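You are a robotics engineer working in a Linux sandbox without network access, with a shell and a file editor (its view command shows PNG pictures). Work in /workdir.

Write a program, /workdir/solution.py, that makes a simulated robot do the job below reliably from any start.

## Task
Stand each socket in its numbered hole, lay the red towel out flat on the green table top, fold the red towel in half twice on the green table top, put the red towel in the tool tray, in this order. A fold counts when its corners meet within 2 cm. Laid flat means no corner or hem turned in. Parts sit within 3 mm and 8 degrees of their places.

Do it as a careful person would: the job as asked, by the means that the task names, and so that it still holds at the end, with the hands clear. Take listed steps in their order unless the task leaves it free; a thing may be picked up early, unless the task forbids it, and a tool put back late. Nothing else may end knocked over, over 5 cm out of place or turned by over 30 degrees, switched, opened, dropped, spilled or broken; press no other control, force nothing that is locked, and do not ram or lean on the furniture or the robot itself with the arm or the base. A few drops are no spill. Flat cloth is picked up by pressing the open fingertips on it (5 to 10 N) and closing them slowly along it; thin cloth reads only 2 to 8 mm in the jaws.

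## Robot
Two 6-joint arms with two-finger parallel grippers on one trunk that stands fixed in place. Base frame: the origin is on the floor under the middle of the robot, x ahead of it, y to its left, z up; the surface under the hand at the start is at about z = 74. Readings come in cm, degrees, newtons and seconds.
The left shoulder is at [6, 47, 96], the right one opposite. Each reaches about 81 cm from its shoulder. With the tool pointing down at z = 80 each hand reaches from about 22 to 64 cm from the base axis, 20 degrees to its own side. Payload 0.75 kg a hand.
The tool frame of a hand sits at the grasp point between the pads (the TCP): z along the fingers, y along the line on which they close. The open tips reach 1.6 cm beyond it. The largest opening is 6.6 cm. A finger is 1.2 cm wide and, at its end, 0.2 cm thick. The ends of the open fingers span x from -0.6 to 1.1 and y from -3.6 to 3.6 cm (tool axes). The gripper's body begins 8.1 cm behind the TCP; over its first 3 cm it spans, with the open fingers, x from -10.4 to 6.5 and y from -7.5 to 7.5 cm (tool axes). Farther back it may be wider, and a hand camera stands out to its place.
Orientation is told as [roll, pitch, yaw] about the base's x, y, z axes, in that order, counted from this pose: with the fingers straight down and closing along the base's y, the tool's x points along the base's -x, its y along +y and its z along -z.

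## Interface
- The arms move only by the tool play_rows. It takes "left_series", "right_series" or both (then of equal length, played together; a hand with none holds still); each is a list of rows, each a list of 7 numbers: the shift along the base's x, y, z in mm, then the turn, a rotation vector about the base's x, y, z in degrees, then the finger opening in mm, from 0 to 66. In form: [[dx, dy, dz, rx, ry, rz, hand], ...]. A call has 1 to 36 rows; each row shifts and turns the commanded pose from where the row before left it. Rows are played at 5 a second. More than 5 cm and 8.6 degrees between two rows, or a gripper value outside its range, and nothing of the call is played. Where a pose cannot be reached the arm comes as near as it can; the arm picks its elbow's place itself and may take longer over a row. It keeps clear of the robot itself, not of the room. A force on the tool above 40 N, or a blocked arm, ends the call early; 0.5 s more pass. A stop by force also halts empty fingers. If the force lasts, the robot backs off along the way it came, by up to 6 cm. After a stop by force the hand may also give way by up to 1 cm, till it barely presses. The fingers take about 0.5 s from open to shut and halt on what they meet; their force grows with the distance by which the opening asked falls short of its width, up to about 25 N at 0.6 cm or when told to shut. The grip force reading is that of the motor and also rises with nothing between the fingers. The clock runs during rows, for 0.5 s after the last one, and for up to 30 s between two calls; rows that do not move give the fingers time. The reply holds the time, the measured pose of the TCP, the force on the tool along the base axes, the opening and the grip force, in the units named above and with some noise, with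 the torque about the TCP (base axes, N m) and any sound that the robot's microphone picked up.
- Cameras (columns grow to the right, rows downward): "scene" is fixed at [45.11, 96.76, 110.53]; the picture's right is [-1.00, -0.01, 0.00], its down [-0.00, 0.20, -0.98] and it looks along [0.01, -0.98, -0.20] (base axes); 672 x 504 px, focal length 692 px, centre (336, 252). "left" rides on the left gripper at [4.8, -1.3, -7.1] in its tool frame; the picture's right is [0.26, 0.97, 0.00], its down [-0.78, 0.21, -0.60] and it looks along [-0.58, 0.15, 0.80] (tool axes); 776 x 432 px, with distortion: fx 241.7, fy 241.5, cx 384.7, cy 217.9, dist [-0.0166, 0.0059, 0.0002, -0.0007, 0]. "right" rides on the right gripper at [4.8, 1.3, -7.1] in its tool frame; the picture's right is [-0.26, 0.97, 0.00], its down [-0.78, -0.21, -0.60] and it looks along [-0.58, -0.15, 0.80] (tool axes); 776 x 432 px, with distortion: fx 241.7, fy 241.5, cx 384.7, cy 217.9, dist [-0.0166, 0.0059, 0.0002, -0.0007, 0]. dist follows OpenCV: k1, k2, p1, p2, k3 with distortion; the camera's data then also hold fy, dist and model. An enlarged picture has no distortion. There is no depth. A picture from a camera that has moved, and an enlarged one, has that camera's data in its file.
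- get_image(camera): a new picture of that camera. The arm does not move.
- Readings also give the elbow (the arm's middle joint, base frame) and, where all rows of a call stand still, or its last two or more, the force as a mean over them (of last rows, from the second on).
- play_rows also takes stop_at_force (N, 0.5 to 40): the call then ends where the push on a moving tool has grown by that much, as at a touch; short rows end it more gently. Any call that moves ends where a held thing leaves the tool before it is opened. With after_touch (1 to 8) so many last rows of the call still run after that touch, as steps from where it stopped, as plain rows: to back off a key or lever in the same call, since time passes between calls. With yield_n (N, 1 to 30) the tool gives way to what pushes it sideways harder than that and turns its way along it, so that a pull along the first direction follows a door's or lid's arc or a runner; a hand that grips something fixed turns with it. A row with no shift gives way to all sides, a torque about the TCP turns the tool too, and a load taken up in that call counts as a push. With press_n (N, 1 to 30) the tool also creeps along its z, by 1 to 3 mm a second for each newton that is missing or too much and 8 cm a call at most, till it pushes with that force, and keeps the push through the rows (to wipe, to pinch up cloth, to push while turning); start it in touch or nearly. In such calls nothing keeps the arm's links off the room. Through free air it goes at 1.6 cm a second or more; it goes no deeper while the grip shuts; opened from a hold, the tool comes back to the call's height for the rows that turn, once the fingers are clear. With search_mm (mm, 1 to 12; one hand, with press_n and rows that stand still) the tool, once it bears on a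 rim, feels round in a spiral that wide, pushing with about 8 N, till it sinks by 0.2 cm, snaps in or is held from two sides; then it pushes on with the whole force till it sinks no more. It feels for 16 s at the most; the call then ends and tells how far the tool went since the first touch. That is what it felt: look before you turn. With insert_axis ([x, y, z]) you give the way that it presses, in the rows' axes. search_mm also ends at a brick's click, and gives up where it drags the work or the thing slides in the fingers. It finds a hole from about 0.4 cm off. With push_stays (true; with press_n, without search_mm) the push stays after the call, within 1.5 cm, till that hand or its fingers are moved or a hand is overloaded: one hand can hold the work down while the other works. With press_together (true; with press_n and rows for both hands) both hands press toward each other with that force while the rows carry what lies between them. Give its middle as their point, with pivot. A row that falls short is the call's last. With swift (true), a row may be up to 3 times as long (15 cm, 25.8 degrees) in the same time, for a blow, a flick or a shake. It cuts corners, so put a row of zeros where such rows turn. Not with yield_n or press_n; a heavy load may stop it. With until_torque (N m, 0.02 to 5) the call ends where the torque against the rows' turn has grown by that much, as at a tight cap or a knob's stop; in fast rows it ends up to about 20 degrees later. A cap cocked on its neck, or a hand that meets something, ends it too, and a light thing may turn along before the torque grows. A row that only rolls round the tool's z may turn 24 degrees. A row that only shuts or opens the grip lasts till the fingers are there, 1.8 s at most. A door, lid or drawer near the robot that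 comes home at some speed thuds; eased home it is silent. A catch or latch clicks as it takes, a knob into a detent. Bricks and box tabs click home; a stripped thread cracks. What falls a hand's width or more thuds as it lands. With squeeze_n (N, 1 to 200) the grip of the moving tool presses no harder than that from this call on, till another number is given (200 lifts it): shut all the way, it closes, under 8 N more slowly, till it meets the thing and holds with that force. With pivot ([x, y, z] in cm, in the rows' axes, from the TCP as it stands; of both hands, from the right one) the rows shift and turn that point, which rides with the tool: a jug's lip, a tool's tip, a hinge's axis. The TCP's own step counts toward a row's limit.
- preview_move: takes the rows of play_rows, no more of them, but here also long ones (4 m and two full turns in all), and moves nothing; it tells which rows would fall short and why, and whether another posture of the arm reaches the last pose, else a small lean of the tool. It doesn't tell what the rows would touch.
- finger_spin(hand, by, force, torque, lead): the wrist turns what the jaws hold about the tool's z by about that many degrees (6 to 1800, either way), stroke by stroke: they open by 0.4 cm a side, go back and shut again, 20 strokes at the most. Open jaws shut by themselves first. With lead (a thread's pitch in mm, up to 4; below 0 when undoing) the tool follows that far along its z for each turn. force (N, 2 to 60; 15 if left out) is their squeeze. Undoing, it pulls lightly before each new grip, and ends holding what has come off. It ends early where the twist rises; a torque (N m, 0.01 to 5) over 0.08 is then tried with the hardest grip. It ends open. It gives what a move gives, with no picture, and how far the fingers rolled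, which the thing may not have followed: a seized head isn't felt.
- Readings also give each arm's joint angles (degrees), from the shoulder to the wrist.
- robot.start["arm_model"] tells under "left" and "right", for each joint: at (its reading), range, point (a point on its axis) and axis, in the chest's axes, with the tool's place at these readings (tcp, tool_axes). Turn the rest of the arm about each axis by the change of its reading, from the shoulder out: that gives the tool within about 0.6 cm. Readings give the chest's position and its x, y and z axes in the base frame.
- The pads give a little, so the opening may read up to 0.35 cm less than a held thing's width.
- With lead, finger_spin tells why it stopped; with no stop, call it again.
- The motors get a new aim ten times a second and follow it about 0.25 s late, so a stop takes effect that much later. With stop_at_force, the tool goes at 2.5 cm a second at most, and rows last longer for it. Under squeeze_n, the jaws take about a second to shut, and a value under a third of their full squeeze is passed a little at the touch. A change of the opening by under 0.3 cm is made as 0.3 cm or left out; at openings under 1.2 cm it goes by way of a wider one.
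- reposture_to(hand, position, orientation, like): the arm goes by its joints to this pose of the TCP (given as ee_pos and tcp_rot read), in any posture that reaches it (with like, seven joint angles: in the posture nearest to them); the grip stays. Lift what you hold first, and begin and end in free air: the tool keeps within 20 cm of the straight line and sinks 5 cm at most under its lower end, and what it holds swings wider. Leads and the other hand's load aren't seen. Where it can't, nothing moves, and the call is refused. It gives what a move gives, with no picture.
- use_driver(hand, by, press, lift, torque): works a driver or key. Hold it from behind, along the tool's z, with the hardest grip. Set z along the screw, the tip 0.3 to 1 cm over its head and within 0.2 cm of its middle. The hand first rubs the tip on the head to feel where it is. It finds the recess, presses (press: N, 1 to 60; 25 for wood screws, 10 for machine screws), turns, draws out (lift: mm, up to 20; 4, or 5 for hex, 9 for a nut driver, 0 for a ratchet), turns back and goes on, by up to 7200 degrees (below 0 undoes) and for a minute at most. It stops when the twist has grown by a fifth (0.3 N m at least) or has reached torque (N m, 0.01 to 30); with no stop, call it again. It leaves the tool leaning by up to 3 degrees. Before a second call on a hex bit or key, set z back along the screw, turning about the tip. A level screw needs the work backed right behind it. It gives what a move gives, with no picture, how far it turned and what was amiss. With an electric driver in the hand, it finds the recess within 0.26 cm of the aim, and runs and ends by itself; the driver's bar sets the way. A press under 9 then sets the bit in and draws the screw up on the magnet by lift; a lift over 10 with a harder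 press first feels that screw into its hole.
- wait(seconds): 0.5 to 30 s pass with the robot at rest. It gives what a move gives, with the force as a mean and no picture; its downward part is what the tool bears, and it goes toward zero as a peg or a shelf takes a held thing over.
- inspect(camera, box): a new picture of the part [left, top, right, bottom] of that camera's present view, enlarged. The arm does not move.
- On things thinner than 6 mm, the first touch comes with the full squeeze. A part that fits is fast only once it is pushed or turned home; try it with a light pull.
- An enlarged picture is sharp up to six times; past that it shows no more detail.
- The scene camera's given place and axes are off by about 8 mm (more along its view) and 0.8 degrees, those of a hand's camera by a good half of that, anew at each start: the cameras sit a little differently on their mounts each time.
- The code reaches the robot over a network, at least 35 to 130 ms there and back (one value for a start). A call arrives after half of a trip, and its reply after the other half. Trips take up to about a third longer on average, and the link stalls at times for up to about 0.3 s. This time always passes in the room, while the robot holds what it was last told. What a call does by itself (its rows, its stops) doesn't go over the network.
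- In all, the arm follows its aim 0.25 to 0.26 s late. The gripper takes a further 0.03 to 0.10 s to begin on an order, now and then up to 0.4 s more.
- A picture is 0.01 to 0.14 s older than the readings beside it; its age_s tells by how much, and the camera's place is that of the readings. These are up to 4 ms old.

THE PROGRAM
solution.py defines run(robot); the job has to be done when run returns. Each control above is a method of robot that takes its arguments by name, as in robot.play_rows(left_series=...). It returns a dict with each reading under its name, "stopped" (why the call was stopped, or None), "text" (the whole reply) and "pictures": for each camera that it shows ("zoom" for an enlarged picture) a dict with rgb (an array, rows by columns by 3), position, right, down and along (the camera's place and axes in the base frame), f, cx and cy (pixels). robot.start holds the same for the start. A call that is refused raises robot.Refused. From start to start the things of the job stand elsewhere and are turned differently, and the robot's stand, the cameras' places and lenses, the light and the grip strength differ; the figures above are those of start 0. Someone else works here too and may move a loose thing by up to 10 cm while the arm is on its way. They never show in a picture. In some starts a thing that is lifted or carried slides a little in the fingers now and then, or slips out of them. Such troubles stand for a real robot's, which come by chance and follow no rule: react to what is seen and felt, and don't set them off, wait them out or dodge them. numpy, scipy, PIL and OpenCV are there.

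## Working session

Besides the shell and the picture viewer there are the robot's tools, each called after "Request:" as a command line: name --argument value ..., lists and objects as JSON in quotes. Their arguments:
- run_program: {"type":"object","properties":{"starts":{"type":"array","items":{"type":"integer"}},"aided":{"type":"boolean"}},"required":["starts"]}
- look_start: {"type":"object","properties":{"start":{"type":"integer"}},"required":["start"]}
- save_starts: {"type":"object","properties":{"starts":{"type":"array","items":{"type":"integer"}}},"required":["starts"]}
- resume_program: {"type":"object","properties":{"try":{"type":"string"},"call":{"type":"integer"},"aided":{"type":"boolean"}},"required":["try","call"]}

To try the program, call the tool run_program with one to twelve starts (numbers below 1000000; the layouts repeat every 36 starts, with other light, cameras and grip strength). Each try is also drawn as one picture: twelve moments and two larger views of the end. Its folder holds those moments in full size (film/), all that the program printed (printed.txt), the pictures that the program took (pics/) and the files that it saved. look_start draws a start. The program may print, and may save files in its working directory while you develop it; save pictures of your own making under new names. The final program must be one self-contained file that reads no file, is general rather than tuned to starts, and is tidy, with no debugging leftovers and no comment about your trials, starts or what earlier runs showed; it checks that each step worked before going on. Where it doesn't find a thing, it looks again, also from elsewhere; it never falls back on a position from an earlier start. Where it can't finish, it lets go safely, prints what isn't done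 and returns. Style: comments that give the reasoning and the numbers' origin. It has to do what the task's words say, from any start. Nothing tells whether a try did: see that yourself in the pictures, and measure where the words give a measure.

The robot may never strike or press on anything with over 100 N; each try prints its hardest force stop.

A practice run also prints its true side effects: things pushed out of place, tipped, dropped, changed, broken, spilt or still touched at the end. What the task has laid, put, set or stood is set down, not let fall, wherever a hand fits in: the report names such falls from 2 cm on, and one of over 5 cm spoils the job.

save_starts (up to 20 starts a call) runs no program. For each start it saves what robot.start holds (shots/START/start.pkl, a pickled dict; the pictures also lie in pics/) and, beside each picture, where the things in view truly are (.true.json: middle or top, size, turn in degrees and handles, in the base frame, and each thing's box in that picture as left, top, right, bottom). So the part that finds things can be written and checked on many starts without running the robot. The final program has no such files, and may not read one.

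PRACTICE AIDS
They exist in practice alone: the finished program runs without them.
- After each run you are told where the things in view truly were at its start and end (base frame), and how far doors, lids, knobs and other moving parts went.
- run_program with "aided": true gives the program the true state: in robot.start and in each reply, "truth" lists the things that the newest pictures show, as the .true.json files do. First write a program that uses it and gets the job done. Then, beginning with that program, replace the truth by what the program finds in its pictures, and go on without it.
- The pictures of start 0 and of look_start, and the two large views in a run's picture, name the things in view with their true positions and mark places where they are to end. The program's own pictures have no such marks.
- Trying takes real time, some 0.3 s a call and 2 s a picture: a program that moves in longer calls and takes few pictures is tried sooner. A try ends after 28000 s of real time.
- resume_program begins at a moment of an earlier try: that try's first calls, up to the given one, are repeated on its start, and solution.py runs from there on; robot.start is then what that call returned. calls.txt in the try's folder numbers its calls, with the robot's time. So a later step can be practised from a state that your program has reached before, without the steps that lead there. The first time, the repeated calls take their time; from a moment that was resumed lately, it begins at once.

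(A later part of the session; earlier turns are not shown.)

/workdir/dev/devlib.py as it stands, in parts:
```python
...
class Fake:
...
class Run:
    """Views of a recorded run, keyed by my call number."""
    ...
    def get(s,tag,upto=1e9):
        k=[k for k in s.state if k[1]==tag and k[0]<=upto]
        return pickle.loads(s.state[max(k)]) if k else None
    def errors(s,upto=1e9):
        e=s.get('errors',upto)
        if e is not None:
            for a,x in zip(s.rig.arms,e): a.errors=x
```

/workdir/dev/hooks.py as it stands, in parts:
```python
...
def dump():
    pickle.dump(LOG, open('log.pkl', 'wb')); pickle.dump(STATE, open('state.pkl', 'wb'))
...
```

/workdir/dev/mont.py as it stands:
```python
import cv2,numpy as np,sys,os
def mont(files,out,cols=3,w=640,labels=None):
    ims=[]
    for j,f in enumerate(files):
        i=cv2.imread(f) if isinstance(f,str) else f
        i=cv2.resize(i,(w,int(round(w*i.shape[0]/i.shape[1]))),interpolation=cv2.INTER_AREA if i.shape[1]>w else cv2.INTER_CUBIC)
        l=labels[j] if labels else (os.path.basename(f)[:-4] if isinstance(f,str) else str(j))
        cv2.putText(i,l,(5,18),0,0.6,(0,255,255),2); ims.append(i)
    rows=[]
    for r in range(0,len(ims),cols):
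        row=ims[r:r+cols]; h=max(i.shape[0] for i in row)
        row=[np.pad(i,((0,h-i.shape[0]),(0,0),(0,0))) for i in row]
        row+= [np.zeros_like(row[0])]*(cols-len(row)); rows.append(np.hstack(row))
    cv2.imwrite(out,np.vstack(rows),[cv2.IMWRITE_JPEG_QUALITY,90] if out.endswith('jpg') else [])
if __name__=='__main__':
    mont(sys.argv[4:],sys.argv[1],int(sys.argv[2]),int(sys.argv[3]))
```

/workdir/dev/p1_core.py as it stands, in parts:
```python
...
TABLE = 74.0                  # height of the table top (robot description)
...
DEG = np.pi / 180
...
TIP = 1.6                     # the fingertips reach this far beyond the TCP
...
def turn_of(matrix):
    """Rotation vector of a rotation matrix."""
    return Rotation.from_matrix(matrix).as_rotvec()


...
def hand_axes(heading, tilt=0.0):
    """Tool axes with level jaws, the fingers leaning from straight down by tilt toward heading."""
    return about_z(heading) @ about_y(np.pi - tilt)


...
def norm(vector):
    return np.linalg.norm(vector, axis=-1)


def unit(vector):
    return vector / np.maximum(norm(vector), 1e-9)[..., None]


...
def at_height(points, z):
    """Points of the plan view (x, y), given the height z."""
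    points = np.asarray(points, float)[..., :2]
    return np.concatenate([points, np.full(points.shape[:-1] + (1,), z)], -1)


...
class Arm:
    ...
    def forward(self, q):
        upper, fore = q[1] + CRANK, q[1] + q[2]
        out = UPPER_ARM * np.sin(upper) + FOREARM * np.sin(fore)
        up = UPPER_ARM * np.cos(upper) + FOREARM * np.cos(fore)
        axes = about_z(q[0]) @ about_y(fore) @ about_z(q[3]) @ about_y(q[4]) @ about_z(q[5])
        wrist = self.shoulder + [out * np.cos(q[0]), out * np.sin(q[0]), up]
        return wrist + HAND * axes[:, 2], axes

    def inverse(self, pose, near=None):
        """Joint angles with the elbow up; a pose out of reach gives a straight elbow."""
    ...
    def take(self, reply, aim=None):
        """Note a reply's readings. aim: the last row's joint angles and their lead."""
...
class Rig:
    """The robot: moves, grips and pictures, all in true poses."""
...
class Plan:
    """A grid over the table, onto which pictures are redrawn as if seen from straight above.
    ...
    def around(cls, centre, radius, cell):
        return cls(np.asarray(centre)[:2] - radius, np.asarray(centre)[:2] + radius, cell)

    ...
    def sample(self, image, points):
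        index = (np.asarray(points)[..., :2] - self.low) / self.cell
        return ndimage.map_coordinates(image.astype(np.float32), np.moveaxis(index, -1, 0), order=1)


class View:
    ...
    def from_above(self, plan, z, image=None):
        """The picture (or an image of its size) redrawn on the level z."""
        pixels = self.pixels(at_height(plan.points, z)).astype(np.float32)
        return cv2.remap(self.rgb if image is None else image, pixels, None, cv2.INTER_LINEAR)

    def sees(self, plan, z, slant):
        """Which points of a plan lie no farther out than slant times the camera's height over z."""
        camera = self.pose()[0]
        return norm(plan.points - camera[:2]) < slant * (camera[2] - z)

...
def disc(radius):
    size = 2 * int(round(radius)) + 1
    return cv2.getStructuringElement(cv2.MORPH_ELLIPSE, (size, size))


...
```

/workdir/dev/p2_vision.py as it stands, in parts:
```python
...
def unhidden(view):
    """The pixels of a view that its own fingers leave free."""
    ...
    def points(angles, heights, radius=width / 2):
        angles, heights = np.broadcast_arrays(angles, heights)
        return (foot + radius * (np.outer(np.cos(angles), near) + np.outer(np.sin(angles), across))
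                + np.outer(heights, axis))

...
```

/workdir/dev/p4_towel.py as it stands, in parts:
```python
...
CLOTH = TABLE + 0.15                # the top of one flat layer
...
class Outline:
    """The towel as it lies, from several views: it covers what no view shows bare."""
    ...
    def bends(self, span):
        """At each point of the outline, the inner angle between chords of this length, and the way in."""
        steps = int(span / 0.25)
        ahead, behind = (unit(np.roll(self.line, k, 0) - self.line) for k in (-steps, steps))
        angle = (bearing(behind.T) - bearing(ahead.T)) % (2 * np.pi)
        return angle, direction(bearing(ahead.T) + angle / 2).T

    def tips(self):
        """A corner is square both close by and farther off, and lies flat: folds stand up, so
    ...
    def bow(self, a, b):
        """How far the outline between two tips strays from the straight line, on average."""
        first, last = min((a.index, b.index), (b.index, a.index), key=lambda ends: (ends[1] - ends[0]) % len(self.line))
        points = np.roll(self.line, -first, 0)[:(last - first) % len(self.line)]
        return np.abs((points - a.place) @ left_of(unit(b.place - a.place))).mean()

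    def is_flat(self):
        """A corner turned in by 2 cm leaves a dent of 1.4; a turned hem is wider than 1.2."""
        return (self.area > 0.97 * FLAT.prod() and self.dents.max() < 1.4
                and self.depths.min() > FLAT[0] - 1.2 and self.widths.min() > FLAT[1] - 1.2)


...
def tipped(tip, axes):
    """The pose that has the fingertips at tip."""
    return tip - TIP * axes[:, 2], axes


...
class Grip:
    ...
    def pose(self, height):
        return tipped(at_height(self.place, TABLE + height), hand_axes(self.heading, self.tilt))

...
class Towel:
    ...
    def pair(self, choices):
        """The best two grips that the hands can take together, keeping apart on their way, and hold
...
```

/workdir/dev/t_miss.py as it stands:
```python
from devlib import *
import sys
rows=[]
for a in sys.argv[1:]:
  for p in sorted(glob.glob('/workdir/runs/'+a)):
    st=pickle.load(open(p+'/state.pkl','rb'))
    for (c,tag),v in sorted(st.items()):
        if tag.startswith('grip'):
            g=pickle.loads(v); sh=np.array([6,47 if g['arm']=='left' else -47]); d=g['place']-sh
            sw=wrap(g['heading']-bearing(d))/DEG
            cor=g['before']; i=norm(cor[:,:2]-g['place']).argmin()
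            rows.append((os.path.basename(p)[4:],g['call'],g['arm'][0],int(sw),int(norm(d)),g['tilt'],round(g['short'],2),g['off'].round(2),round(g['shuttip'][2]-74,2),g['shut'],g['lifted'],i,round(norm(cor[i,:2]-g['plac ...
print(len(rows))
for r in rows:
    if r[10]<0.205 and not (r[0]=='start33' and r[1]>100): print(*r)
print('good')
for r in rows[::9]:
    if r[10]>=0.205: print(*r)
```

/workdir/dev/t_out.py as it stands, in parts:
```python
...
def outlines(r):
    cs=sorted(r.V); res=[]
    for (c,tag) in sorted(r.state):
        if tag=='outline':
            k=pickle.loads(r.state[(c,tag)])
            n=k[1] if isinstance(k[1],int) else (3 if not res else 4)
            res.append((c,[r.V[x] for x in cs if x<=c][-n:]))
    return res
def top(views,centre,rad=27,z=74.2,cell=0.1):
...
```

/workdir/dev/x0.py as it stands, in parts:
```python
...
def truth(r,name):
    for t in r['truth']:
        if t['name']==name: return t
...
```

```bash
cd /workdir/dev; sed -i '1a from p4_towel import *\nnp.set_printoptions(precision=2,suppress=True,linewidth=200)' t_miss.py; python3 t_miss.py '018_*'
```

```text
189
start0 85 r 55 53 0 1.13 [0.26 0.38 0.27] 0.23 1.86 0.0 0 4.8 0.0 [4.3 0.9 0.1]
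start0 130 l -59 56 20 1.27 [ 0.46 -0.34  0.58] 0.58 0.65 0.19 2 4.7 0.1 [5.  0.6 0. ]
start1 83 r 55 51 0 0.92 [0.23 0.29 0.14] 0.11 0.0 0.0 0 4.6 0.1 [5.  0.9 0. ]
start1 131 l 26 44 0 0.67 [ 0.41 -0.2   0.12] 0.11 0.19 0.0 2 4.9 0.1 [-1.2 -5.2  0. ]
start1 151 r -80 47 0 0.77 [0.14 0.22 0.16] 0.11 0.32 0.19 0 3.8 0.1 [3.5 4.6 0. ]
start1 177 l 26 45 0 0.69 [ 0.26 -0.27  0.12] 0.07 0.0 0.0 2 4.7 0.1 [-1.7 -5.3  0. ]
start11 76 r 0 67 25 1.71 [0.65 0.33 0.59] 0.61 0.36 0.2 2 5.0 0.1 [-3.1  3.2  0. ]
start14 29 r -26 62 10 1.45 [0.41 0.28 0.37] 0.34 0.0 0.0 3 5.8 0.1 [0.5 0.3 0. ]
start14 44 l -33 65 30 1.54 [ 0.29 -0.53  0.57] 0.59 1.42 0.2 0 6.2 0.1 [ 0.  -0.1  0. ]
start14 97 l 59 41 30 0.68 [ 0.3  -0.22  0.66] 0.66 0.23 0.2 0 4.0 0.1 [ 1.8 -6.1  0. ]
start14 175 l -66 53 0 1.03 [ 0.38 -0.41  0.18] 0.14 0.2 0.2 1 3.3 1.5 [ 6.1 -2.3 -0.2]
start14 203 l -19 57 0 1.18 [ 0.5  -0.29  0.16] 0.22 0.2 0.2 0 6.1 0.1 [-5.6 -3.2  0. ]
start2 76 l 19 59 20 1.34 [ 0.38 -0.55  0.54] 0.6 0.18 0.18 1 2.9 0.6 [ 3.1  4.2 -0.4]
start2 201 r 48 46 0 0.99 [0.49 0.42 0.4 ] 0.3 0.16 0.0 2 14.4 0.1 [ 3.  -0.6  0. ]
start20 100 l -16 56 0 1.12 [ 0.45 -0.34  0.13] 0.17 0.22 0.18 0 5.4 0.1 [-4.7 -4.2  0. ]
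start20 145 r -57 54 0 1.65 [0.54 0.67 0.13] 0.04 0.0 0.0 3 18.2 1.1 [0.1 3.2 0. ]
start26 29 r -39 62 15 1.56 [0.55 0.33 0.51] 0.47 0.19 0.19 3 5.2 0.1 [-0.9 -0.1  0. ]
start33 80 l -72 42 0 25.43 [ 0.45 -1.8  24.98] 26.46 2.09 0.0 1 3.0 0.1 [0. 0. 0.]
start33 80 r -88 44 0 21.53 [ 2.57 -1.52 20.99] 20.84 2.09 0.0 2 4.6 0.1 [0. 0. 0.]
start33 95 l -80 42 0 24.39 [ 0.47 -1.61 23.94] 25.52 0.0 0.0 1 2.9 0.1 [0. 0. 0.]
start33 95 r -88 44 0 22.39 [ 2.89 -1.82 21.85] 23.66 0.0 0.0 2 4.7 0.1 [0. 0. 0.]
good
start0 29 r -36 53 0 1.25 [0.19 0.09 0.38] 0.39 0.62 0.32 0 3.4 0.1 [-0.3 -0.9  0. ]
start0 154 l -100 52 30 1.18 [ 0.32 -0.29  0.77] 0.73 0.41 0.38 0 8.4 0.9 [-0.8  1.1  0.2]
start1 83 l 42 56 0 1.14 [ 0.39 -0.36  0.17] 0.18 0.32 0.32 3 4.3 0.1 [ 0.7 -4.8  0. ]
start1 177 r 19 58 0 1.2 [0.25 0.27 0.12] 0.15 0.27 0.27 1 4.7 0.1 [-4.4  3.   0. ]
start11 210 l -32 58 0 1.12 [ 0.14 -0.25  0.05] 0.1 0.28 0.26 0 5.1 0.1 [-5.1 -0.9  0. ]
start14 122 l 35 66 30 1.72 [ 0.63 -0.38  0.73] 0.74 2.31 0.23 0 4.5 0.1 [-1.  -3.4  0. ]
start16 50 l -24 56 30 1.17 [ 0.57 -0.3   0.6 ] 0.6 0.36 0.36 3 5.3 0.1 [-5.9 -2.1  0. ]
start16 195 l 74 50 0 1.02 [ 0.15 -0.03  0.27] 0.29 0.32 0.28 3 4.4 0.1 [ 3.7 -5.4  0. ]
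start2 102 l -10 58 0 1.29 [ 0.58 -0.12  0.24] 0.33 0.3 0.26 0 3.3 0.1 [-3.4 -3.1  0. ]
start20 125 r 49 48 0 0.7 [0.29 0.34 0.03] 0.01 0.29 0.29 3 13.6 0.1 [-1.2  0.1  0. ]
start26 76 r -24 41 0 0.56 [0.18 0.23 0.12] 0.11 0.43 0.37 1 5.2 0.1 [-1.9  5.6  0. ]
start26 203 l 3 58 0 1.07 [ 0.56 -0.34  0.01] 0.01 0.25 0.25 2 5.2 0.1 [-2.9 -5.8  0. ]
start29 121 r -56 54 0 1.92 [0.38 0.7  0.38] 0.3 0.41 0.41 0 19.5 0.3 [ 0.2  3.2 -0.1]
start5 126 r 52 48 0 0.9 [0.43 0.35 0.22] 0.2 0.3 0.28 0 14.7 0.1 [ 2.5 -0.3  0. ]
start8 74 l 8 57 0 1.26 [ 0.14 -0.18  0.23] 0.23 0.25 0.25 1 5.2 0.1 [5.3 3.5 0. ]
```

```bash
cd /workdir/dev; cat > t_lev.py <<'E'
from devlib import *
from p4_towel import *
np.set_printoptions(precision=2,suppress=True,linewidth=200)
import sys
import p1_core as C
def poses(p):
    log=pickle.load(open(p+'/log.pkl','rb')); st=pickle.load(open(p+'/state.pkl','rb'))
    s0=pickle.loads([v for k,v in st.items() if k[1]=='start'][0]); rig=C.Rig(Fake(s0))
    for a,x in zip(rig.arms,pickle.loads([v for k,v in st.items() if k[1]=='errors'][0])): a.errors=x
    P={}
    for c,(n,a,r) in enumerate(log):
        if c and 'left_ee_pos' in r:
            for arm in rig.arms: arm.take(r); P[c,arm.name]=(arm.pose(),arm.read.copy(),arm.force.copy(),arm.opening)
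    return P,st,log,rig
if __name__=='__main__':
  rows=[]
  for a in sys.argv[1:]:
   for p in sorted(glob.glob('/workdir/runs/'+a)):
    P,st,log,rig=poses(p)
    for (c,tag),v in sorted(st.items()):
        if tag.startswith('grip'):
            g=pickle.loads(v); sh=np.array([6,47 if g['arm']=='left' else -47]); d=g['place']-sh
            if g['short']>3 or 'gather' not in g: continue
            u=unit(g['gather']) if norm(g['gather'])>0 else None
            dz=[]
            for k in (-1,0,1):
                y=P[g['call']+k,g['arm']][0][1][:,1]
                if u is None: y=y*np.sign(y[:2]@d)
                else: y=y*np.sign(y[:2]@u)
                dz.append(y[2]/DEG)
            cor=g['before']; i=norm(cor[:,:2]-g['place']).argmin()
            rad=(unit(y[:2])@unit(d))
            rows.append((os.path.basename(p)[:3]+'_'+p.split('start')[1],g['call'],g['arm'][0],u is None,round(rad,2),np.array(dz),g['lifted'],round(g['off'][2]-0.8*np.sin(g['tilt']*DEG),2),g['press'],(g['shutc']-cor)[:,:2].round(1).ravel()))
  pickle.dump(rows,open('/tmp/lev.pkl','wb'))
  cg=[r for r in rows if not r[3] and r[7]<0.25]
  print(len(cg))
  A=np.array([[r[4],*r[5],r[6]] for r in cg])
  print('fit pressed',np.polyfit(A[:,0],A[:,2],1),'shut',np.polyfit(A[:,0],A[:,3],1),'before',np.polyfit(A[:,0],A[:,1],1))
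  for lo,hi in ((-9,-1),(-1,-.5),(-.5,0),(0,.5),(.5,1),(1,1.5),(1.5,9)):
      m=(A[:,2]>=lo)&(A[:,2]<hi); print(lo,hi,m.sum(),'miss',(A[m,4]<0.1).sum(),'weak',((A[m,4]>0.1)&(A[m,4]<0.205)).sum(),np.median(A[m,4]) if m.any() else '')
  for r in rows:
      if r[3] and r[0][:3]=='018' or r[6]<0.1: print(*r[:3],*r[4:9],r[9] if r[3] else '')
E
python3 t_lev.py '018_*' '017_*'
```

```text
184
fit pressed [ 1.01 -0.08] shut [ 1.22 -0.12] before [ 0.19 -0.01]
-9 -1 10 miss 0 weak 0 0.255
-1 -0.5 30 miss 1 weak 1 0.265
-0.5 0 41 miss 1 weak 2 0.25
0 0.5 39 miss 2 weak 1 0.24
0.5 1 50 miss 3 weak 2 0.25
1 1.5 13 miss 2 weak 1 0.25
1.5 9 1 miss 0 weak 0 0.28
018_0 85 r 0.83 [0.17 0.79 1.11] 0.0 0.27 7.0 
018_1 83 r 0.82 [0.04 0.73 1.01] 0.0 0.14 7.0 
018_1 131 l 0.45 [0.09 0.35 0.07] 0.0 0.12 7.0 
018_1 177 l 0.44 [0.42 0.49 0.4 ] 0.0 0.12 7.0 
018_14 29 r -0.45 [ 0.21 -0.8  -0.86] 0.0 0.23 7.0 
018_2 201 l 0.82 [0.05 0.78 1.39] 0.29 0.21 7.0 [-1.8  1.6  2.5  0.   3.  -0.6  2.7  1.6]
018_2 201 r 0.75 [-0.07  1.25  1.55] 0.0 0.4 7.0 [-1.8  1.6  2.5  0.   3.  -0.6  2.7  1.6]
018_20 125 l 0.82 [-0.07  0.72  1.32] 0.25 0.14 7.0 [-1.6  0.5  2.1 -0.1  2.5 -0.1 -1.2  0.1]
018_20 125 r 0.76 [0.18 0.75 0.93] 0.29 0.03 7.0 [-1.6  0.5  2.1 -0.1  2.5 -0.1 -1.2  0.1]
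018_20 145 r 0.84 [0.07 1.72 2.02] 0.0 0.13 11.0 [-0.2  2.1 -0.2  2.   0.   3.2  0.1  3.2]
018_20 161 r 0.85 [0.08 1.36 2.18] 0.22 0.12 11.0 [0.2 1.9 0.2 1.3 0.2 3.3 0.2 3.3]
018_29 101 l 0.76 [0.28 0.54 0.83] 0.24 0.14 7.0 [ 2.2  0.1 -1.7 -0.5 -1.2  0.6  2.7  0.4]
018_29 101 r 0.82 [-0.14  0.69  1.41] 0.29 0.24 7.0 [ 2.2  0.1 -1.7 -0.5 -1.2  0.6  2.7  0.4]
018_29 121 r 0.84 [0.04 1.58 2.17] 0.41 0.38 11.0 [0.2 3.2 0.2 3.3 0.  0.1 0.  0. ]
018_5 126 l 0.8 [-0.15  0.54  1.05] 0.3 0.12 7.0 [ 2.5 -0.3 -1.6 -0.4 -1.6  0.4  2.4 -0.2]
018_5 126 r 0.79 [0.28 1.08 1.38] 0.28 0.22 7.0 [ 2.5 -0.3 -1.6 -0.4 -1.6  0.4  2.4 -0.2]
018_5 146 r 0.83 [-0.01  1.56  2.26] 0.39 0.19 11.0 [ 0.3  1.9  0.3  1.9  0.2 -1.2  0.2 -1.4]
018_8 148 l 0.79 [0.16 0.48 0.88] 0.31 0.17 7.0 [-1.2  0.6  2.5  0.2  2.7  0.2 -1.2 -0.1]
018_8 148 r 0.78 [-0.01  0.42  1.23] 0.25 0.24 7.0 [-1.2  0.6  2.5  0.2  2.7  0.2 -1.2 -0.1]
018_8 168 r 0.83 [0.25 1.5  2.01] 0.42 0.34 11.0 [-0.6 -0.9 -0.6 -1.2  0.   3.3  0.   3.3]
017_0 53 r 0.99 [0.09 0.98 1.68] 0.0 0.32 6.0 
017_0 77 r 0.98 [-0.01  0.98  1.49] 0.0 0.31 6.0 
017_0 101 r 0.96 [0.56 0.46 0.85] 0.0 0.28 6.0 
017_1 29 r 0.04 [ 0.01 -0.09 -0.22] 0.0 0.22 6.0 
017_16 87 l 0.97 [0.13 0.75 0.74] 0.0 0.09 6.0 
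017_16 87 r 0.99 [0.06 1.16 1.15] 0.0 0.17 6.0 
017_16 106 l 0.72 [-0.01  0.91  1.06] 0.0 0.11 6.0 
017_20 53 l 0.97 [-0.06  1.34  1.92] 0.0 0.22 6.0 
017_8 53 r -0.59 [-0.13 -0.78 -0.81] 0.0 0.31 6.0 
```

```bash
cd /workdir/dev; cat > t_str.py <<'E'
from t_lev import *
import re
for name,end in [('018_start11',108),('018_start11',82),('018_start1',205),('018_start1',111),('018_start16',None),('018_start5',108),('018_start8',130),('018_start2',58),('018_start0',136)]:
    p='/workdir/runs/'+name
    P,st,log,rig=poses(p); L=open(p+'/notes.txt').read()
    if end is None: end=int(re.search(r'\[c(\d+)[^\n]*left the tool',L).group(1))+1
    beg=max(int(c) for c in re.findall(r'\[c(\d+)[^\]]*\] spread',L) if int(c)<end)+1
    print(name,beg,end)
    def tip(c,a): (pl,ax)=P[c,a][0]; return pl+TIP*ax[:,2]
    for c in range(beg+1,end+1):
        out=[]
        for a,s in (('left',1),('right',-1)):
            rows=np.array(log[c][1][a+'_series']); rot=rows[:,3:6].sum(0)
            got=turn_of(P[c,a][0][1]@P[c-1,a][0][1].T)/DEG
            out+= [round(s*(got[0]-rot[0]),2), P[c,a][3], round(s*P[c,a][2][1],1)]
        w=norm(tip(c,'left')-tip(c,'right')); w0=norm(tip(c-1,'left')-tip(c-1,'right'))
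        print('  ',round(w,2),round(w-w0,2),*out)
E
python3 t_str.py
```

```text
018_start11 103 108
   28.52 2.13 0.33 0.24 -7.2 1.1 0.28 -8.4
   30.37 1.85 -0.12 0.24 -7.6 -0.19 0.28 -7.3
   31.76 1.39 -0.55 0.32 -9.1 -0.18 0.3 -9.0
   34.41 2.65 -0.05 0.08 0.9 0.31 0.28 0.8
   33.37 -1.05 -0.34 0.08 5.4 -0.25 0.28 6.0
018_start11 79 82
   28.65 2.03 0.62 0.28 -7.2 0.41 0.22 -10.9
   29.76 1.11 -0.47 0.3 -9.6 -0.37 0.22 -12.7
   28.81 -0.95 -0.73 0.28 2.0 -1.27 0.22 9.0
018_start1 200 205
   27.46 1.88 0.83 0.34 -9.0 1.26 0.22 -9.6
   29.26 1.8 -0.1 0.34 -7.4 -0.24 0.22 -7.9
   31.06 1.79 -0.08 0.34 -7.7 -0.23 0.26 -9.4
   33.27 2.22 -0.22 0.34 -0.9 -0.23 0.08 -1.5
   32.0 -1.27 -0.35 0.34 5.5 -0.4 0.08 6.8
018_start1 106 111
   25.48 1.88 -0.15 0.3 -8.6 -0.53 0.26 -9.6
   27.47 1.98 -0.15 0.3 -7.4 -0.19 0.26 -9.6
   28.98 1.51 -0.37 0.3 -9.3 -0.31 0.26 -10.6
   30.35 1.37 -0.31 0.3 -10.4 -0.26 0.22 -3.5
   29.13 -1.21 -0.62 0.3 6.3 -0.45 0.19 8.3
018_start16 114 120
   22.35 1.93 -0.08 0.28 -8.1 -0.13 0.32 -9.8
   24.42 2.07 -0.19 0.28 -7.8 -0.06 0.32 -9.6
   26.28 1.86 0.13 0.28 -7.8 -0.11 0.32 -9.6
   28.14 1.86 -0.12 0.28 -7.6 -0.16 0.32 -9.2
   30.51 2.37 -0.06 0.0 -0.9 0.05 0.32 0.9
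   29.36 -1.15 -0.34 0.0 6.3 -0.24 0.32 6.9
018_start5 104 108
   27.03 1.83 -0.31 0.21 -8.1 -0.38 0.25 -8.4
   28.71 1.67 -0.09 0.21 -7.5 -0.36 0.25 -10.0
   29.35 0.64 -0.72 0.21 -13.0 -0.64 0.28 -12.9
   28.14 -1.21 -0.39 0.21 5.5 -0.48 0.25 6.2
018_start8 126 130
   28.12 2.07 1.35 0.25 -9.2 1.1 0.25 -9.1
   29.9 1.78 -0.34 0.25 -9.7 -0.24 0.31 -9.6
   30.84 0.95 -0.48 0.25 -12.0 -0.52 0.25 -10.8
   29.82 -1.02 -1.04 0.25 7.4 -0.78 0.25 7.0
018_start2 53 58
   16.62 1.95 -0.47 0.23 -8.0 -0.23 0.23 -6.6
   18.58 1.96 -0.11 0.23 -7.7 0.11 0.23 -6.1
   20.3 1.72 -0.09 0.23 -7.2 -0.28 0.24 -7.1
   21.16 0.86 -0.87 0.26 -12.9 -0.57 0.24 -12.3
   19.88 -1.27 -0.35 0.23 4.9 -0.52 0.23 5.3
018_start0 133 136
   18.31 2.07 0.18 0.19 -7.7 -0.53 0.22 -8.3
   20.23 1.92 -0.13 0.19 2.2 -0.18 0.05 -4.6
   19.27 -0.96 -0.28 0.19 7.0 -0.47 0.05 7.4
```

```bash
cd /workdir/dev; cat > t_cmp.py <<'E'
from t_lev import *
R=[]
for p in sorted(glob.glob('/workdir/runs/018_*')):
    P,st,log,rig=poses(p)
    for (c,tag),v in sorted(st.items()):
        if tag.startswith('grip'):
            g=pickle.loads(v); arm=getattr(rig,g['arm']); c=g['call']
            if g['short']>3: continue
            q0=P[c-1,arm.name][1]; q1=P[c,arm.name][1]; q2=P[c+1,arm.name][1]
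            goal=tipped(at_height(g['place'],TABLE+0.2+0.8*np.sin(g['tilt']*DEG)-g['press']*norm(g['place']-arm.shoulder[:2])**2/19000),hand_axes(g['heading'],g['tilt']*DEG))
            qa=arm.inverse(goal,q1+arm.errors[:6])-arm.errors[:6]
            # jacobian of tip z
            def tz(q): pl,ax=arm.forward(q+arm.errors[:6]); return (pl+TIP*ax[:,2])[2]
            J=np.array([(tz(q1+e)-tz(q1))/1e-4 for e in np.eye(6)*1e-4])
            R.append(np.r_[(qa-q1)/DEG,J,g['tilt'],g['press'],norm(g['place']-arm.shoulder[:2]),g['short'],P[c,arm.name][2],P[c-1,arm.name][2][2],g['off']])
R=np.array(R)
for m,n in ((R[:,12]==0)&(R[:,13]==7),'t0'),((R[:,12]>=20),'t20+'),((R[:,13]==11),'11N'):
  for lo,hi in ((30,47),(47,55),(55,62),(62,75)):
    k=m&(R[:,14]>=lo)&(R[:,14]<hi)
    if k.sum(): print(n,lo,k.sum(),'defl',np.median(R[k,:6],0),'sd',R[k,:6].std(0)[[1,2,4]],'J',np.median(R[k,6:12],0)[[1,2,4]],'short %.2f'%np.median(R[k,15]),'Fz',np.median(R[k,18]).round(1),np.median(R[k,19]).round(1),'z',np.median(R[k,22]).round(2))
E
python3 t_cmp.py
```

```text
t0 30 25 defl [-0.03  0.81  0.2   0.06 -0.17 -0.09] sd [0.17 0.26 0.23] J [-45.23 -22.23  -0.3 ] short 0.70 Fz 13.3 1.9 z 0.17
t0 47 31 defl [ 0.    1.03  0.15 -0.01 -0.12 -0.1 ] sd [0.28 0.41 0.27] J [-51.89 -25.67  -0.39] short 1.03 Fz 13.6 1.9 z 0.24
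t0 55 29 defl [-0.03  1.21  0.02  0.05 -0.   -0.03] sd [0.37 0.65 0.41] J [-57.56 -28.72  -0.49] short 1.19 Fz 12.3 1.5 z 0.2
t20+ 30 5 defl [ 0.03  1.08  0.11 -0.08 -0.2  -0.64] sd [0.19 0.29 0.24] J [-43.38 -20.03   4.68] short 0.87 Fz 14.5 2.4 z 0.79
t20+ 47 15 defl [-0.01  1.12  0.24 -0.07  0.05  0.04] sd [0.17 0.25 0.17] J [-52.72 -27.65   0.04] short 1.18 Fz 13.5 2.5 z 0.77
t20+ 55 17 defl [-0.    1.09  0.27  0.22  0.14 -0.04] sd [0.16 0.33 0.19] J [-59.13 -31.58  -3.64] short 1.30 Fz 10.7 1.7 z 0.59
t20+ 62 21 defl [ 0.    1.27  0.04  0.22  0.3  -0.05] sd [0.23 0.46 0.38] J [-65.83 -36.61  -7.81] short 1.55 Fz 11.1 2.0 z 0.6
11N 47 2 defl [ 0.01  1.75  0.22 -0.   -0.    0.09] sd [0.27 0.27 0.08] J [-55.55 -27.78  -0.74] short 1.79 Fz 17.8 2.0 z 0.25
11N 55 3 defl [ 0.09  1.68  0.31 -0.01 -0.27 -0.17] sd [0.05 0.05 0.1 ] J [-55.99 -27.96  -0.68] short 1.84 Fz 18.5 2.2 z 0.19
```

```bash
cd /workdir/dev; cat > t_ds.py <<'E'
# cache of outlines with a roughness map, for working on the corner classifier
from t_out import *
import sys
def rough_maps(o):
    plan=o.plan; inside=cv2.erode(o.mask,disc(3))>0; maps=[]
    for v in o.views:
        seen=(v.from_above(plan,CLOTH,np.float32(unhidden(v)))>0.99)&v.sees(plan,TABLE,1.6)&inside
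        light=np.log(v.from_above(plan,CLOTH).astype(np.float32).sum(2)+15)
        w=np.float32(seen)
        def blur(s): return cv2.GaussianBlur(light*w,(0,0),s)/(cv2.GaussianBlur(w,(0,0),s)+1e-6)
        maps.append(np.where(seen,np.abs(blur(1.5)-blur(5)),np.nan))
    return np.array(maps,np.float16)
if __name__=='__main__':
    D=[]
    for a in sys.argv[2:]:
      for p in sorted(glob.glob('/workdir/runs/'+a)):
        n=os.path.basename(p); r=Run(n); last=0
        for c,views in outlines(r):
            if len(views)!=4: continue
            try: o=Outline(views)
            except Exception as e: print(n,c,e); continue
            if abs(o.area-last)<4 and o.area<1000: continue
            last=o.area
            im,px=top(views,o.middle,cell=0.15)
            o.maps=rough_maps(o); o.views=None; o.red=np.uint8(o.red); o.bare=np.uint8(o.bare); o.plan=None
            D.append(dict(name=n,call=c,o=o,im=cv2.imencode('.jpg',im)[1],corners=np.array(r.truth[c]['red towel']['own_corners']),open=r.truth[c]['red towel'].get('lies_open')))
        print(n,len(D),flush=True)
    pickle.dump(D,open(sys.argv[1],'wb'))
E
(python3 t_ds.py /tmp/ds18.pkl '018_*' > /tmp/l1 2>&1 &  python3 t_ds.py /tmp/ds17.pkl '017_*' '016_*' > /tmp/l2 2>&1; wait); tail -n2 /tmp/l1 /tmp/l2; ls -la /tmp/ds1*.pkl; free -g | head -2
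```

```text
==> /tmp/l1 <==
018_start5 96
018_start8 105

==> /tmp/l2 <==
016_start5 272
016_start8 282
-rw-r--r-- 1 agent agent 1016246707 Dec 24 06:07 /tmp/ds17.pkl
-rw-r--r-- 1 agent agent  378317422 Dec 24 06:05 /tmp/ds18.pkl
               total        used        free      shared  buff/cache   available
Mem:               3           0           2           0           1           3
```

```bash
cd /workdir/dev; cat > t_ds2.py <<'E'
from t_out import *
import zlib,warnings; warnings.simplefilter('ignore')
out=[]
for f in ('/tmp/ds18.pkl','/tmp/ds17.pkl'):
    D=pickle.load(open(f,'rb'))
    while D:
        d=D.pop(0); o=d['o']; m=o.maps.astype(np.float32); o.maps=None
        o.rmean=np.uint8(np.clip(np.nan_to_num(np.nanmean(m,0))*1000,0,255)); o.rmin=np.uint8(np.clip(np.nan_to_num(np.nanmin(m,0))*1000,0,255))
        out.append(zlib.compress(pickle.dumps(d),1))
pickle.dump(out,open('/workdir/dev/ds.pkl','wb'))
E
python3 t_ds2.py; rm /tmp/ds1?.pkl; ls -la ds.pkl; cat > dslib.py <<'E'
from t_out import *
import zlib
np.set_printoptions(precision=2,suppress=True,linewidth=200)
PLAN=Plan((20,-64),(90,40),0.15)
def load(f='ds.pkl'):
    for z in pickle.load(open(f,'rb')):
        d=pickle.loads(zlib.decompress(z)); d['o'].plan=PLAN; yield d
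def crop(o,img,rad=27):
    p=Plan.around(o.middle,rad,0.15); return np.uint8(PLAN.sample(img,p.points))[::-1,::-1].copy()
def pxf(o,rad=27):
    p=Plan.around(o.middle,rad,0.15); n=p.points.shape[0]
    return lambda q:(n-1-((np.asarray(q)[...,:2]-p.low)/p.cell)[...,::-1]).round().astype(np.int32)
E
python3 - <<'E'
from dslib import *
ims=[];lab=[]
for i,d in enumerate(load()):
    if i>104: break
    if i%7==1:
        o=d['o']; ims+=[cv2.imdecode(d['im'],1), cv2.cvtColor(np.uint8(np.clip(crop(o,o.rmean).astype(int)*4+30*crop(o,o.mask),0,255)),cv2.COLOR_GRAY2BGR)]; lab+=[d['name'][4:]+' %d'%d['call'],'']
mont(ims,'/workdir/v/a.jpg',8,200,lab)
E
```

```text
-rw-r--r-- 1 agent agent 41975886 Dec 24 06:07 ds.pkl
```

View /workdir/v/a.jpg

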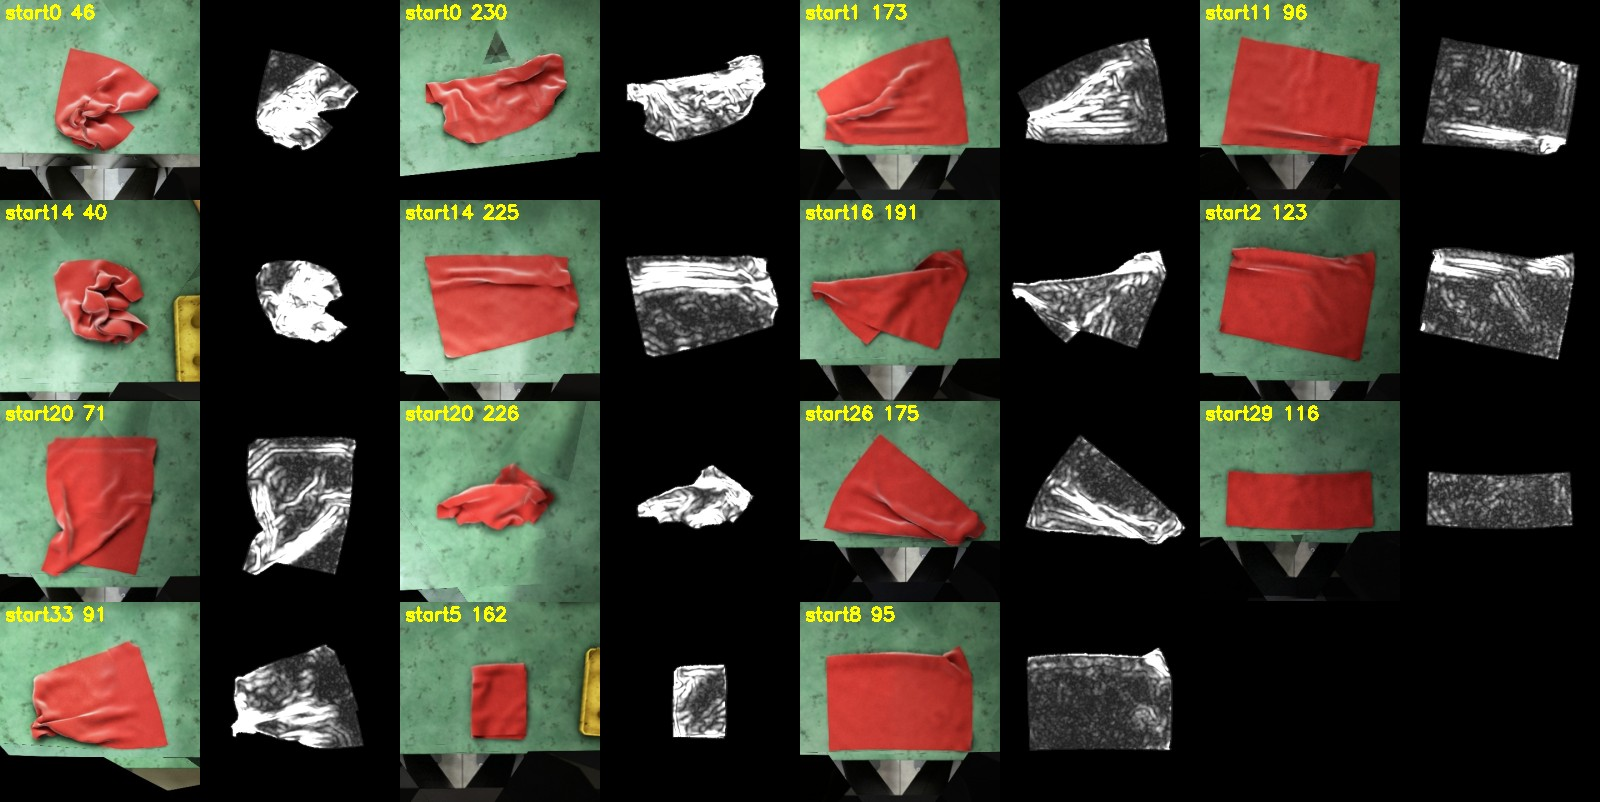

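```bash
cd /workdir/dev; cat > t_cls.py <<'E'
from dslib import *
X=[];Y=[];I=[]
for k,d in enumerate(load()):
    o=d['o']
    if o.area>1080: continue
    c=d['corners']
    if norm(c[:,None,:2]-c[None,:,:2])[np.triu_indices(4,1)].min()<3 and o.area<620 and min(o.depths.min(),o.widths.min())>13 and o.dents.max()<1.5: continue  # folded
    A={s:o.bends(s)[0]/DEG for s in (1.5,3,6,9)}
    outside=cv2.distanceTransform(1-o.mask,cv2.DIST_L2,3)*0.15
    spill=PLAN.points[(o.red>0)&(outside>0.2)&(outside<3)]
    ins=cv2.erode(o.mask,disc(3))>0; pts=PLAN.points[ins]; ro=o.rmean[ins]/1000.; rm=o.rmin[ins]/1000.
    for t in o.tips():
        dist=norm(pts-t.place); f=[A[s][t.index] for s in (1.5,3,6,9)]
        f.append(min((norm(spill-t.place)<4).sum()*.0225,3))
        for r,(lo,hi) in itertools.product((ro,rm),((0,4),(0,6),(0,8))):
            m=(dist>=lo)&(dist<hi); f.append(np.log(r[m].mean()+0.003) if m.any() else -2)
        dd=np.sort(norm(c[:,:2]-t.place))
        X.append(f+[t.likeness]); Y.append((dd[0],dd[1])); I.append((k,t.index))
pickle.dump((np.array(X),np.array(Y),I),open('/tmp/cls.pkl','wb'))
E
python3 t_cls.py; cat > t_cls2.py <<'E'
import pickle,numpy as np
from scipy import optimize
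np.set_printoptions(precision=2,suppress=True,linewidth=200)
X,D,I=pickle.load(open('/tmp/cls.pkl','rb'))
y=((D[:,0]<1.3)&(D[:,1]>9)).astype(float); use=(y>0)|(D[:,0]>2)|(D[:,1]<6)
X,y=X[use],y[use]; print(len(y),y.sum())
def fit(F,name):
    F=np.c_[np.ones(len(y)),np.array(F).T]
    f=lambda w:np.logaddexp(0,-(2*y-1)*(F@w)).mean()
    w=optimize.minimize(f,np.zeros(F.shape[1])).x; p=1/(1+np.exp(-F@w))
    print(name,'loss %.3f'%f(w),'err %.3f'%((p>.5)!=y).mean(),w); return p
a15,a3,a6,a9,sp,r4,r6,r8,m4,m6,m8,lk=X.T
for n,v in zip('a15 a3 a6 a9 sp r4 r6 r8 m4 m6 m8 lk'.split(),X.T): print(n,np.percentile(v[y>0],[5,25,50,75,95]),np.percentile(v[y==0],[5,25,50,75,95]))
fit([np.log(lk)],'old')
fit([abs(a3-92)/10,abs(a6-90)/10,sp],'geo')
for n,r in (('r4',r4),('r6',r6),('r8',r8),('m4',m4),('m6',m6),('m8',m8)): fit([abs(a3-92)/10,abs(a6-90)/10,sp,r],n)
fit([abs(a15-98)/10,abs(a3-92)/10,abs(a6-90)/10,abs(a9-88)/10,sp,r4,r8],'all')
fit([np.maximum(a15-95,0)/10,abs(a3-92)/10,abs(a6-90)/10,r6],'x')
fit([abs(a3-92)/10,r6],'two')
fit([abs(a3-92)/10,abs(a6-90)/10,r6],'three')
fit([abs(a3-92)/10,abs(a6-90)/10,r4],'three4')
fit([np.maximum(a15-95,0)/10,abs(a6-90)/10,r4],'three4')
E
python3 t_cls2.py
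```

```text
1420 511.0
a15 [ 92.11  99.96 105.27 112.02 132.16] [ 98.21 115.25 134.51 146.84 161.43]
a3 [ 85.46  93.52  98.01 103.64 124.  ] [ 89.23 104.37 123.83 138.54 148.04]
a6 [ 78.66  90.42  94.23  99.03 121.92] [ 87.13 101.95 125.91 141.32 160.17]
a9 [ 68.01  86.2   92.32  96.13 119.97] [ 80.88  97.27 114.83 133.86 155.87]
sp [0.   0.   0.   0.28 3.  ] [0.   0.2  1.03 2.41 3.  ]
r4 [-4.61 -4.17 -3.66 -3.07 -1.99] [-3.92 -3.2  -2.58 -2.06 -1.78]
r6 [-4.61 -4.13 -3.65 -2.99 -1.97] [-3.96 -3.2  -2.59 -2.09 -1.83]
r8 [-4.57 -4.16 -3.64 -2.94 -2.09] [-4.04 -3.31 -2.62 -2.11 -1.85]
m4 [-5.13 -4.72 -4.28 -3.67 -2.65] [-4.58 -3.94 -3.41 -2.97 -2.52]
m6 [-5.12 -4.72 -4.24 -3.68 -2.73] [-4.6  -3.93 -3.38 -2.95 -2.64]
m8 [-5.06 -4.73 -4.24 -3.63 -2.87] [-4.64 -4.   -3.38 -2.94 -2.68]
lk [0.14 0.47 0.76 0.91 0.98] [0.05 0.07 0.13 0.33 0.75]
old loss 0.421 err 0.192 [1.51 1.88]
geo loss 0.412 err 0.171 [ 1.81 -0.47 -0.45 -0.75]
r4 loss 0.399 err 0.169 [-0.62 -0.53 -0.29 -0.54 -0.67]
r6 loss 0.400 err 0.165 [-0.59 -0.54 -0.29 -0.54 -0.66]
r8 loss 0.402 err 0.170 [-0.36 -0.54 -0.3  -0.58 -0.6 ]
m4 loss 0.404 err 0.171 [-0.4  -0.5  -0.34 -0.62 -0.52]
m6 loss 0.404 err 0.168 [-0.55 -0.51 -0.33 -0.61 -0.56]
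m8 loss 0.404 err 0.172 [-0.6  -0.52 -0.33 -0.62 -0.57]
all loss 0.389 err 0.169 [-0.24 -0.44 -0.18 -0.19 -0.09 -0.52 -0.52 -0.1 ]
x loss 0.399 err 0.200 [-1.84 -0.56 -0.07 -0.26 -1.01]
two loss 0.422 err 0.196 [-2.81 -0.78 -1.18]
three loss 0.418 err 0.189 [-2.26 -0.57 -0.25 -1.04]
three4 loss 0.417 err 0.193 [-2.26 -0.55 -0.25 -1.03]
three4 loss 0.398 err 0.199 [-1.82 -0.58 -0.29 -1.  ]
```

```bash
cd /workdir/dev; cat > t_pair.py <<'E'
from dslib import *
R=[]
for k,d in enumerate(load()):
    o=d['o']; c=d['corners']
    if o.is_flat(): continue
    if norm(c[:,None,:2]-c[None,:,:2])[np.triu_indices(4,1)].min()<4 and o.area<620 and o.dents.max()<2: continue  # folded
    A={s:o.bends(s)[0]/DEG for s in (1.5,3,6)}
    outside=cv2.distanceTransform(1-o.mask,cv2.DIST_L2,3)*0.15
    spill=PLAN.points[(o.red>0)&(outside>0.2)&(outside<3)]
    ins=cv2.erode(o.mask,disc(3))>0; pts=PLAN.points[ins]; ro=o.rmean[ins]/1000.
    w=np.float32(ins); rb=cv2.GaussianBlur(o.rmean/1000.*w,(0,0),7)/(cv2.GaussianBlur(w,(0,0),7)+1e-6)
    along=PLAN.sample(rb,o.line)
    T=o.tips(); F={}
    for t in T:
        dist=norm(pts-t.place); dd=norm(c[:,:2]-t.place); j=np.argsort(dd)
        F[t]=dict(a15=A[1.5][t.index],a3=A[3][t.index],a6=A[6][t.index],sp=min((norm(spill-t.place)<4).sum()*.0225,3),r=np.log(ro[dist<6].mean()+.003),lk=t.likeness,c=j[0] if dd[j[0]]<3.5 and dd[j[1]]>9 else -9,d=dd[j[0]],place=t.place)
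    n=len(o.line)
    for a,b in itertools.combinations(T,2):
        if norm(a.place-b.place)<15: continue
        first,last=min((a.index,b.index),(b.index,a.index),key=lambda e:(e[1]-e[0])%n)
        idx=(first+np.arange((last-first)%n+1))%n; mid=idx[10:-10]
        good=F[a]['c']>=0 and F[b]['c']>=0 and (F[a]['c']-F[b]['c'])%2==1
        R.append(dict(k=k,name=d['name'],call=d['call'],area=o.area,a=F[a],b=F[b],arc=norm(np.diff(o.line[np.r_[idx[::8],idx[-1]]],axis=0)).sum(),chord=norm(a.place-b.place),bow=o.bow(a,b),band=np.log(along[idx].mean()+.003),kink=np.abs(A[3][mid]-180).max(),good=good))
pickle.dump(R,open('/tmp/pair.pkl','wb'))
E
python3 t_pair.py; cat > t_pair2.py <<'E'
import pickle,numpy as np
from scipy import optimize
np.set_printoptions(precision=2,suppress=True,linewidth=200)
R=pickle.load(open('/tmp/pair.pkl','rb')); y=np.array([r['good'] for r in R],float); K=np.array([r['k'] for r in R])
g=lambda n:np.array([r[n] for r in R]); t=lambda f:np.array([[f(r['a']),f(r['b'])] for r in R])
area=g('area'); print(len(y),y.sum(),len(set(K)),'with good',len(set(K[y>0])))
def top(s,name):
    res=np.array([(y[K==k][s[K==k].argmax()],area[K==k][0]) for k in set(K[y>0])])
    print('   top1',*['%d/%d'%(res[m,0].sum(),m.sum()) for m in (res[:,1]<560,(res[:,1]>=560)&(res[:,1]<900),res[:,1]>=900)])
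def fit(F,name):
    F=np.c_[np.ones(len(y)),np.array(F).T]
    f=lambda w:np.logaddexp(0,-(2*y-1)*(F@w)).mean()
    w=optimize.minimize(f,np.zeros(F.shape[1])).x
    print(name,'loss %.3f'%f(w),w,end=''); top(F@w,name); return F@w
lk=np.log(t(lambda a:a['lk'])); L=g('chord'); arc=g('arc')
top(np.sqrt(np.exp(lk.sum(1)))*(1+1/(1+(g('bow')/1.5)**2)*np.interp(L,[24,27,33,36,40,42],[.2,.5,.6,2,2,0]))*np.interp(L,[15,22,40,44],[.8,1,1,.4]),'old')
ang=t(lambda a:min(abs(a['a3']-95),40)/10+min(abs(a['a6']-92),40)/10); ro=t(lambda a:a['r']); sp=t(lambda a:a['sp'])
mis=np.minimum(np.minimum(abs(arc-28.5),abs(arc-38.5)),5); band=g('band'); kink=np.minimum(g('kink'),60)/10; over=np.clip(L-41,0,4)
if __name__=='__main__':
  fit([lk.sum(1)],'lk')
  fit([ang.sum(1),ro.sum(1),sp.sum(1)],'tips')
  fit([ang.sum(1),ro.sum(1),sp.sum(1),mis],'+mis')
  fit([ang.sum(1),ro.sum(1),sp.sum(1),mis,band],'+band')
  fit([ang.sum(1),ro.sum(1),sp.sum(1),mis,kink],'+kink')
  fit([ang.sum(1),ro.sum(1),sp.sum(1),mis,kink,band,over],'+over')
  fit([ang.sum(1),ro.sum(1),mis,kink,over],'nosp')
  fit([ang.sum(1),ro.max(1),mis,kink,band,over],'nosp')
  fit([ang.max(1),ang.min(1),ro.max(1),ro.min(1),sp.sum(1),mis,kink,band,over,np.clip(arc-41,0,10),np.clip(27-arc,0,8)],'all')
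  fit([ang.sum(1),ro.max(1),sp.sum(1),mis,kink,over,np.clip(27-arc,0,8)],'x')
E
python3 t_pair2.py
```

```text
3275 815.0 351 with good 267
   top1 27/51 49/65 141/151
lk loss 0.472 [0.69 0.8 ]   top1 27/51 47/65 58/151
tips loss 0.443 [-4.14 -0.18 -0.64 -0.09]   top1 32/51 45/65 59/151
+mis loss 0.352 [-3.11 -0.17 -0.77 -0.09 -0.68]   top1 29/51 55/65 145/151
+band loss 0.330 [-3.48 -0.19  0.06 -0.07 -0.73 -1.86]   top1 33/51 52/65 148/151
+kink loss 0.308 [ 0.62 -0.16 -0.51 -0.1  -0.58 -0.56]   top1 33/51 55/65 142/151
+over loss 0.280 [   -1.46    -0.24    -0.09    -0.09    -0.47    -0.32    -1.3  -1267.93]   top1 36/51 56/65 146/151
nosp loss 0.288 [   -1.29    -0.22    -0.72    -0.44    -0.43 -1586.13]   top1 33/51 59/65 146/151
nosp loss 0.280 [   -1.8     -0.24    -0.21    -0.46    -0.31    -1.35 -1965.69]   top1 35/51 57/65 145/151
all loss 0.278 [   -1.69    -0.29    -0.11    -0.18    -0.08    -0.1     -0.45    -0.32    -1.3  -2725.84    -0.01    -0.  ]   top1 36/51 57/65 145/151
x loss 0.288 [    0.82    -0.24    -1.02    -0.16    -0.4     -0.41 -1734.48    -0.03]   top1 35/51 56/65 141/151
```

```bash
cd /workdir/dev; cat > t_pair3.py <<'E'
from t_pair2 import *
from dslib import *
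import sys
s=-1.8-0.24*ang.sum(1)-0.2*ro.max(1)-0.45*mis-0.3*kink-1.35*band-1.5*over-0.09*sp.sum(1)
top(s,'')
ims=[];lab=[]
for k,d in enumerate(load()):
    m=np.flatnonzero(K==k)
    if not len(m): continue
    b=m[s[m].argmax()]
    if y[b] or not y[m].any() or d['o'].area>1100: continue
    o=d['o']; im=cv2.imdecode(d['im'],1); px=pxf(o); gd=m[y[m]>0]; gd=gd[s[gd].argmax()]
    for i,col in ((gd,(255,255,0)),(b,(0,255,255))): cv2.line(im,*[tuple(int(v) for v in px(R[i][e]['place'])) for e in 'ab'],col,1)
    for i,p in enumerate(d['corners']): cv2.putText(im,str(i),tuple(int(a) for a in px(p)+[-7,7]),0,0.7,(255,0,0),2)
    ims.append(im); lab.append('%s %d %.1f/%.1f'%(d['name'][1:].replace('start',''),d['call'],s[b],s[gd]))
mont(ims,'/workdir/v/a.jpg',7,228,lab)
E
python3 t_pair3.py
```

```text
3275 815.0 351 with good 267
   top1 27/51 49/65 141/151Traceback (most recent call last):
  File "/workdir/dev/t_pair3.py", line 5, in <module>
    top(s,'')
    ~~~^^^^^^
  File "/workdir/dev/t_out.py", line 14, in top
    plan=Plan.around(centre,rad,cell); acc=0; W=0
  File "/workdir/dev/p1_core.py", line 374, in around
    return cls(np.asarray(centre)[:2] - radius, np.asarray(centre)[:2] + radius, cell)
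               ~~~~~~~~~~~~~~~~~~^^^^
IndexError: too many indices for array: array is 0-dimensional, but 1 were indexed
```

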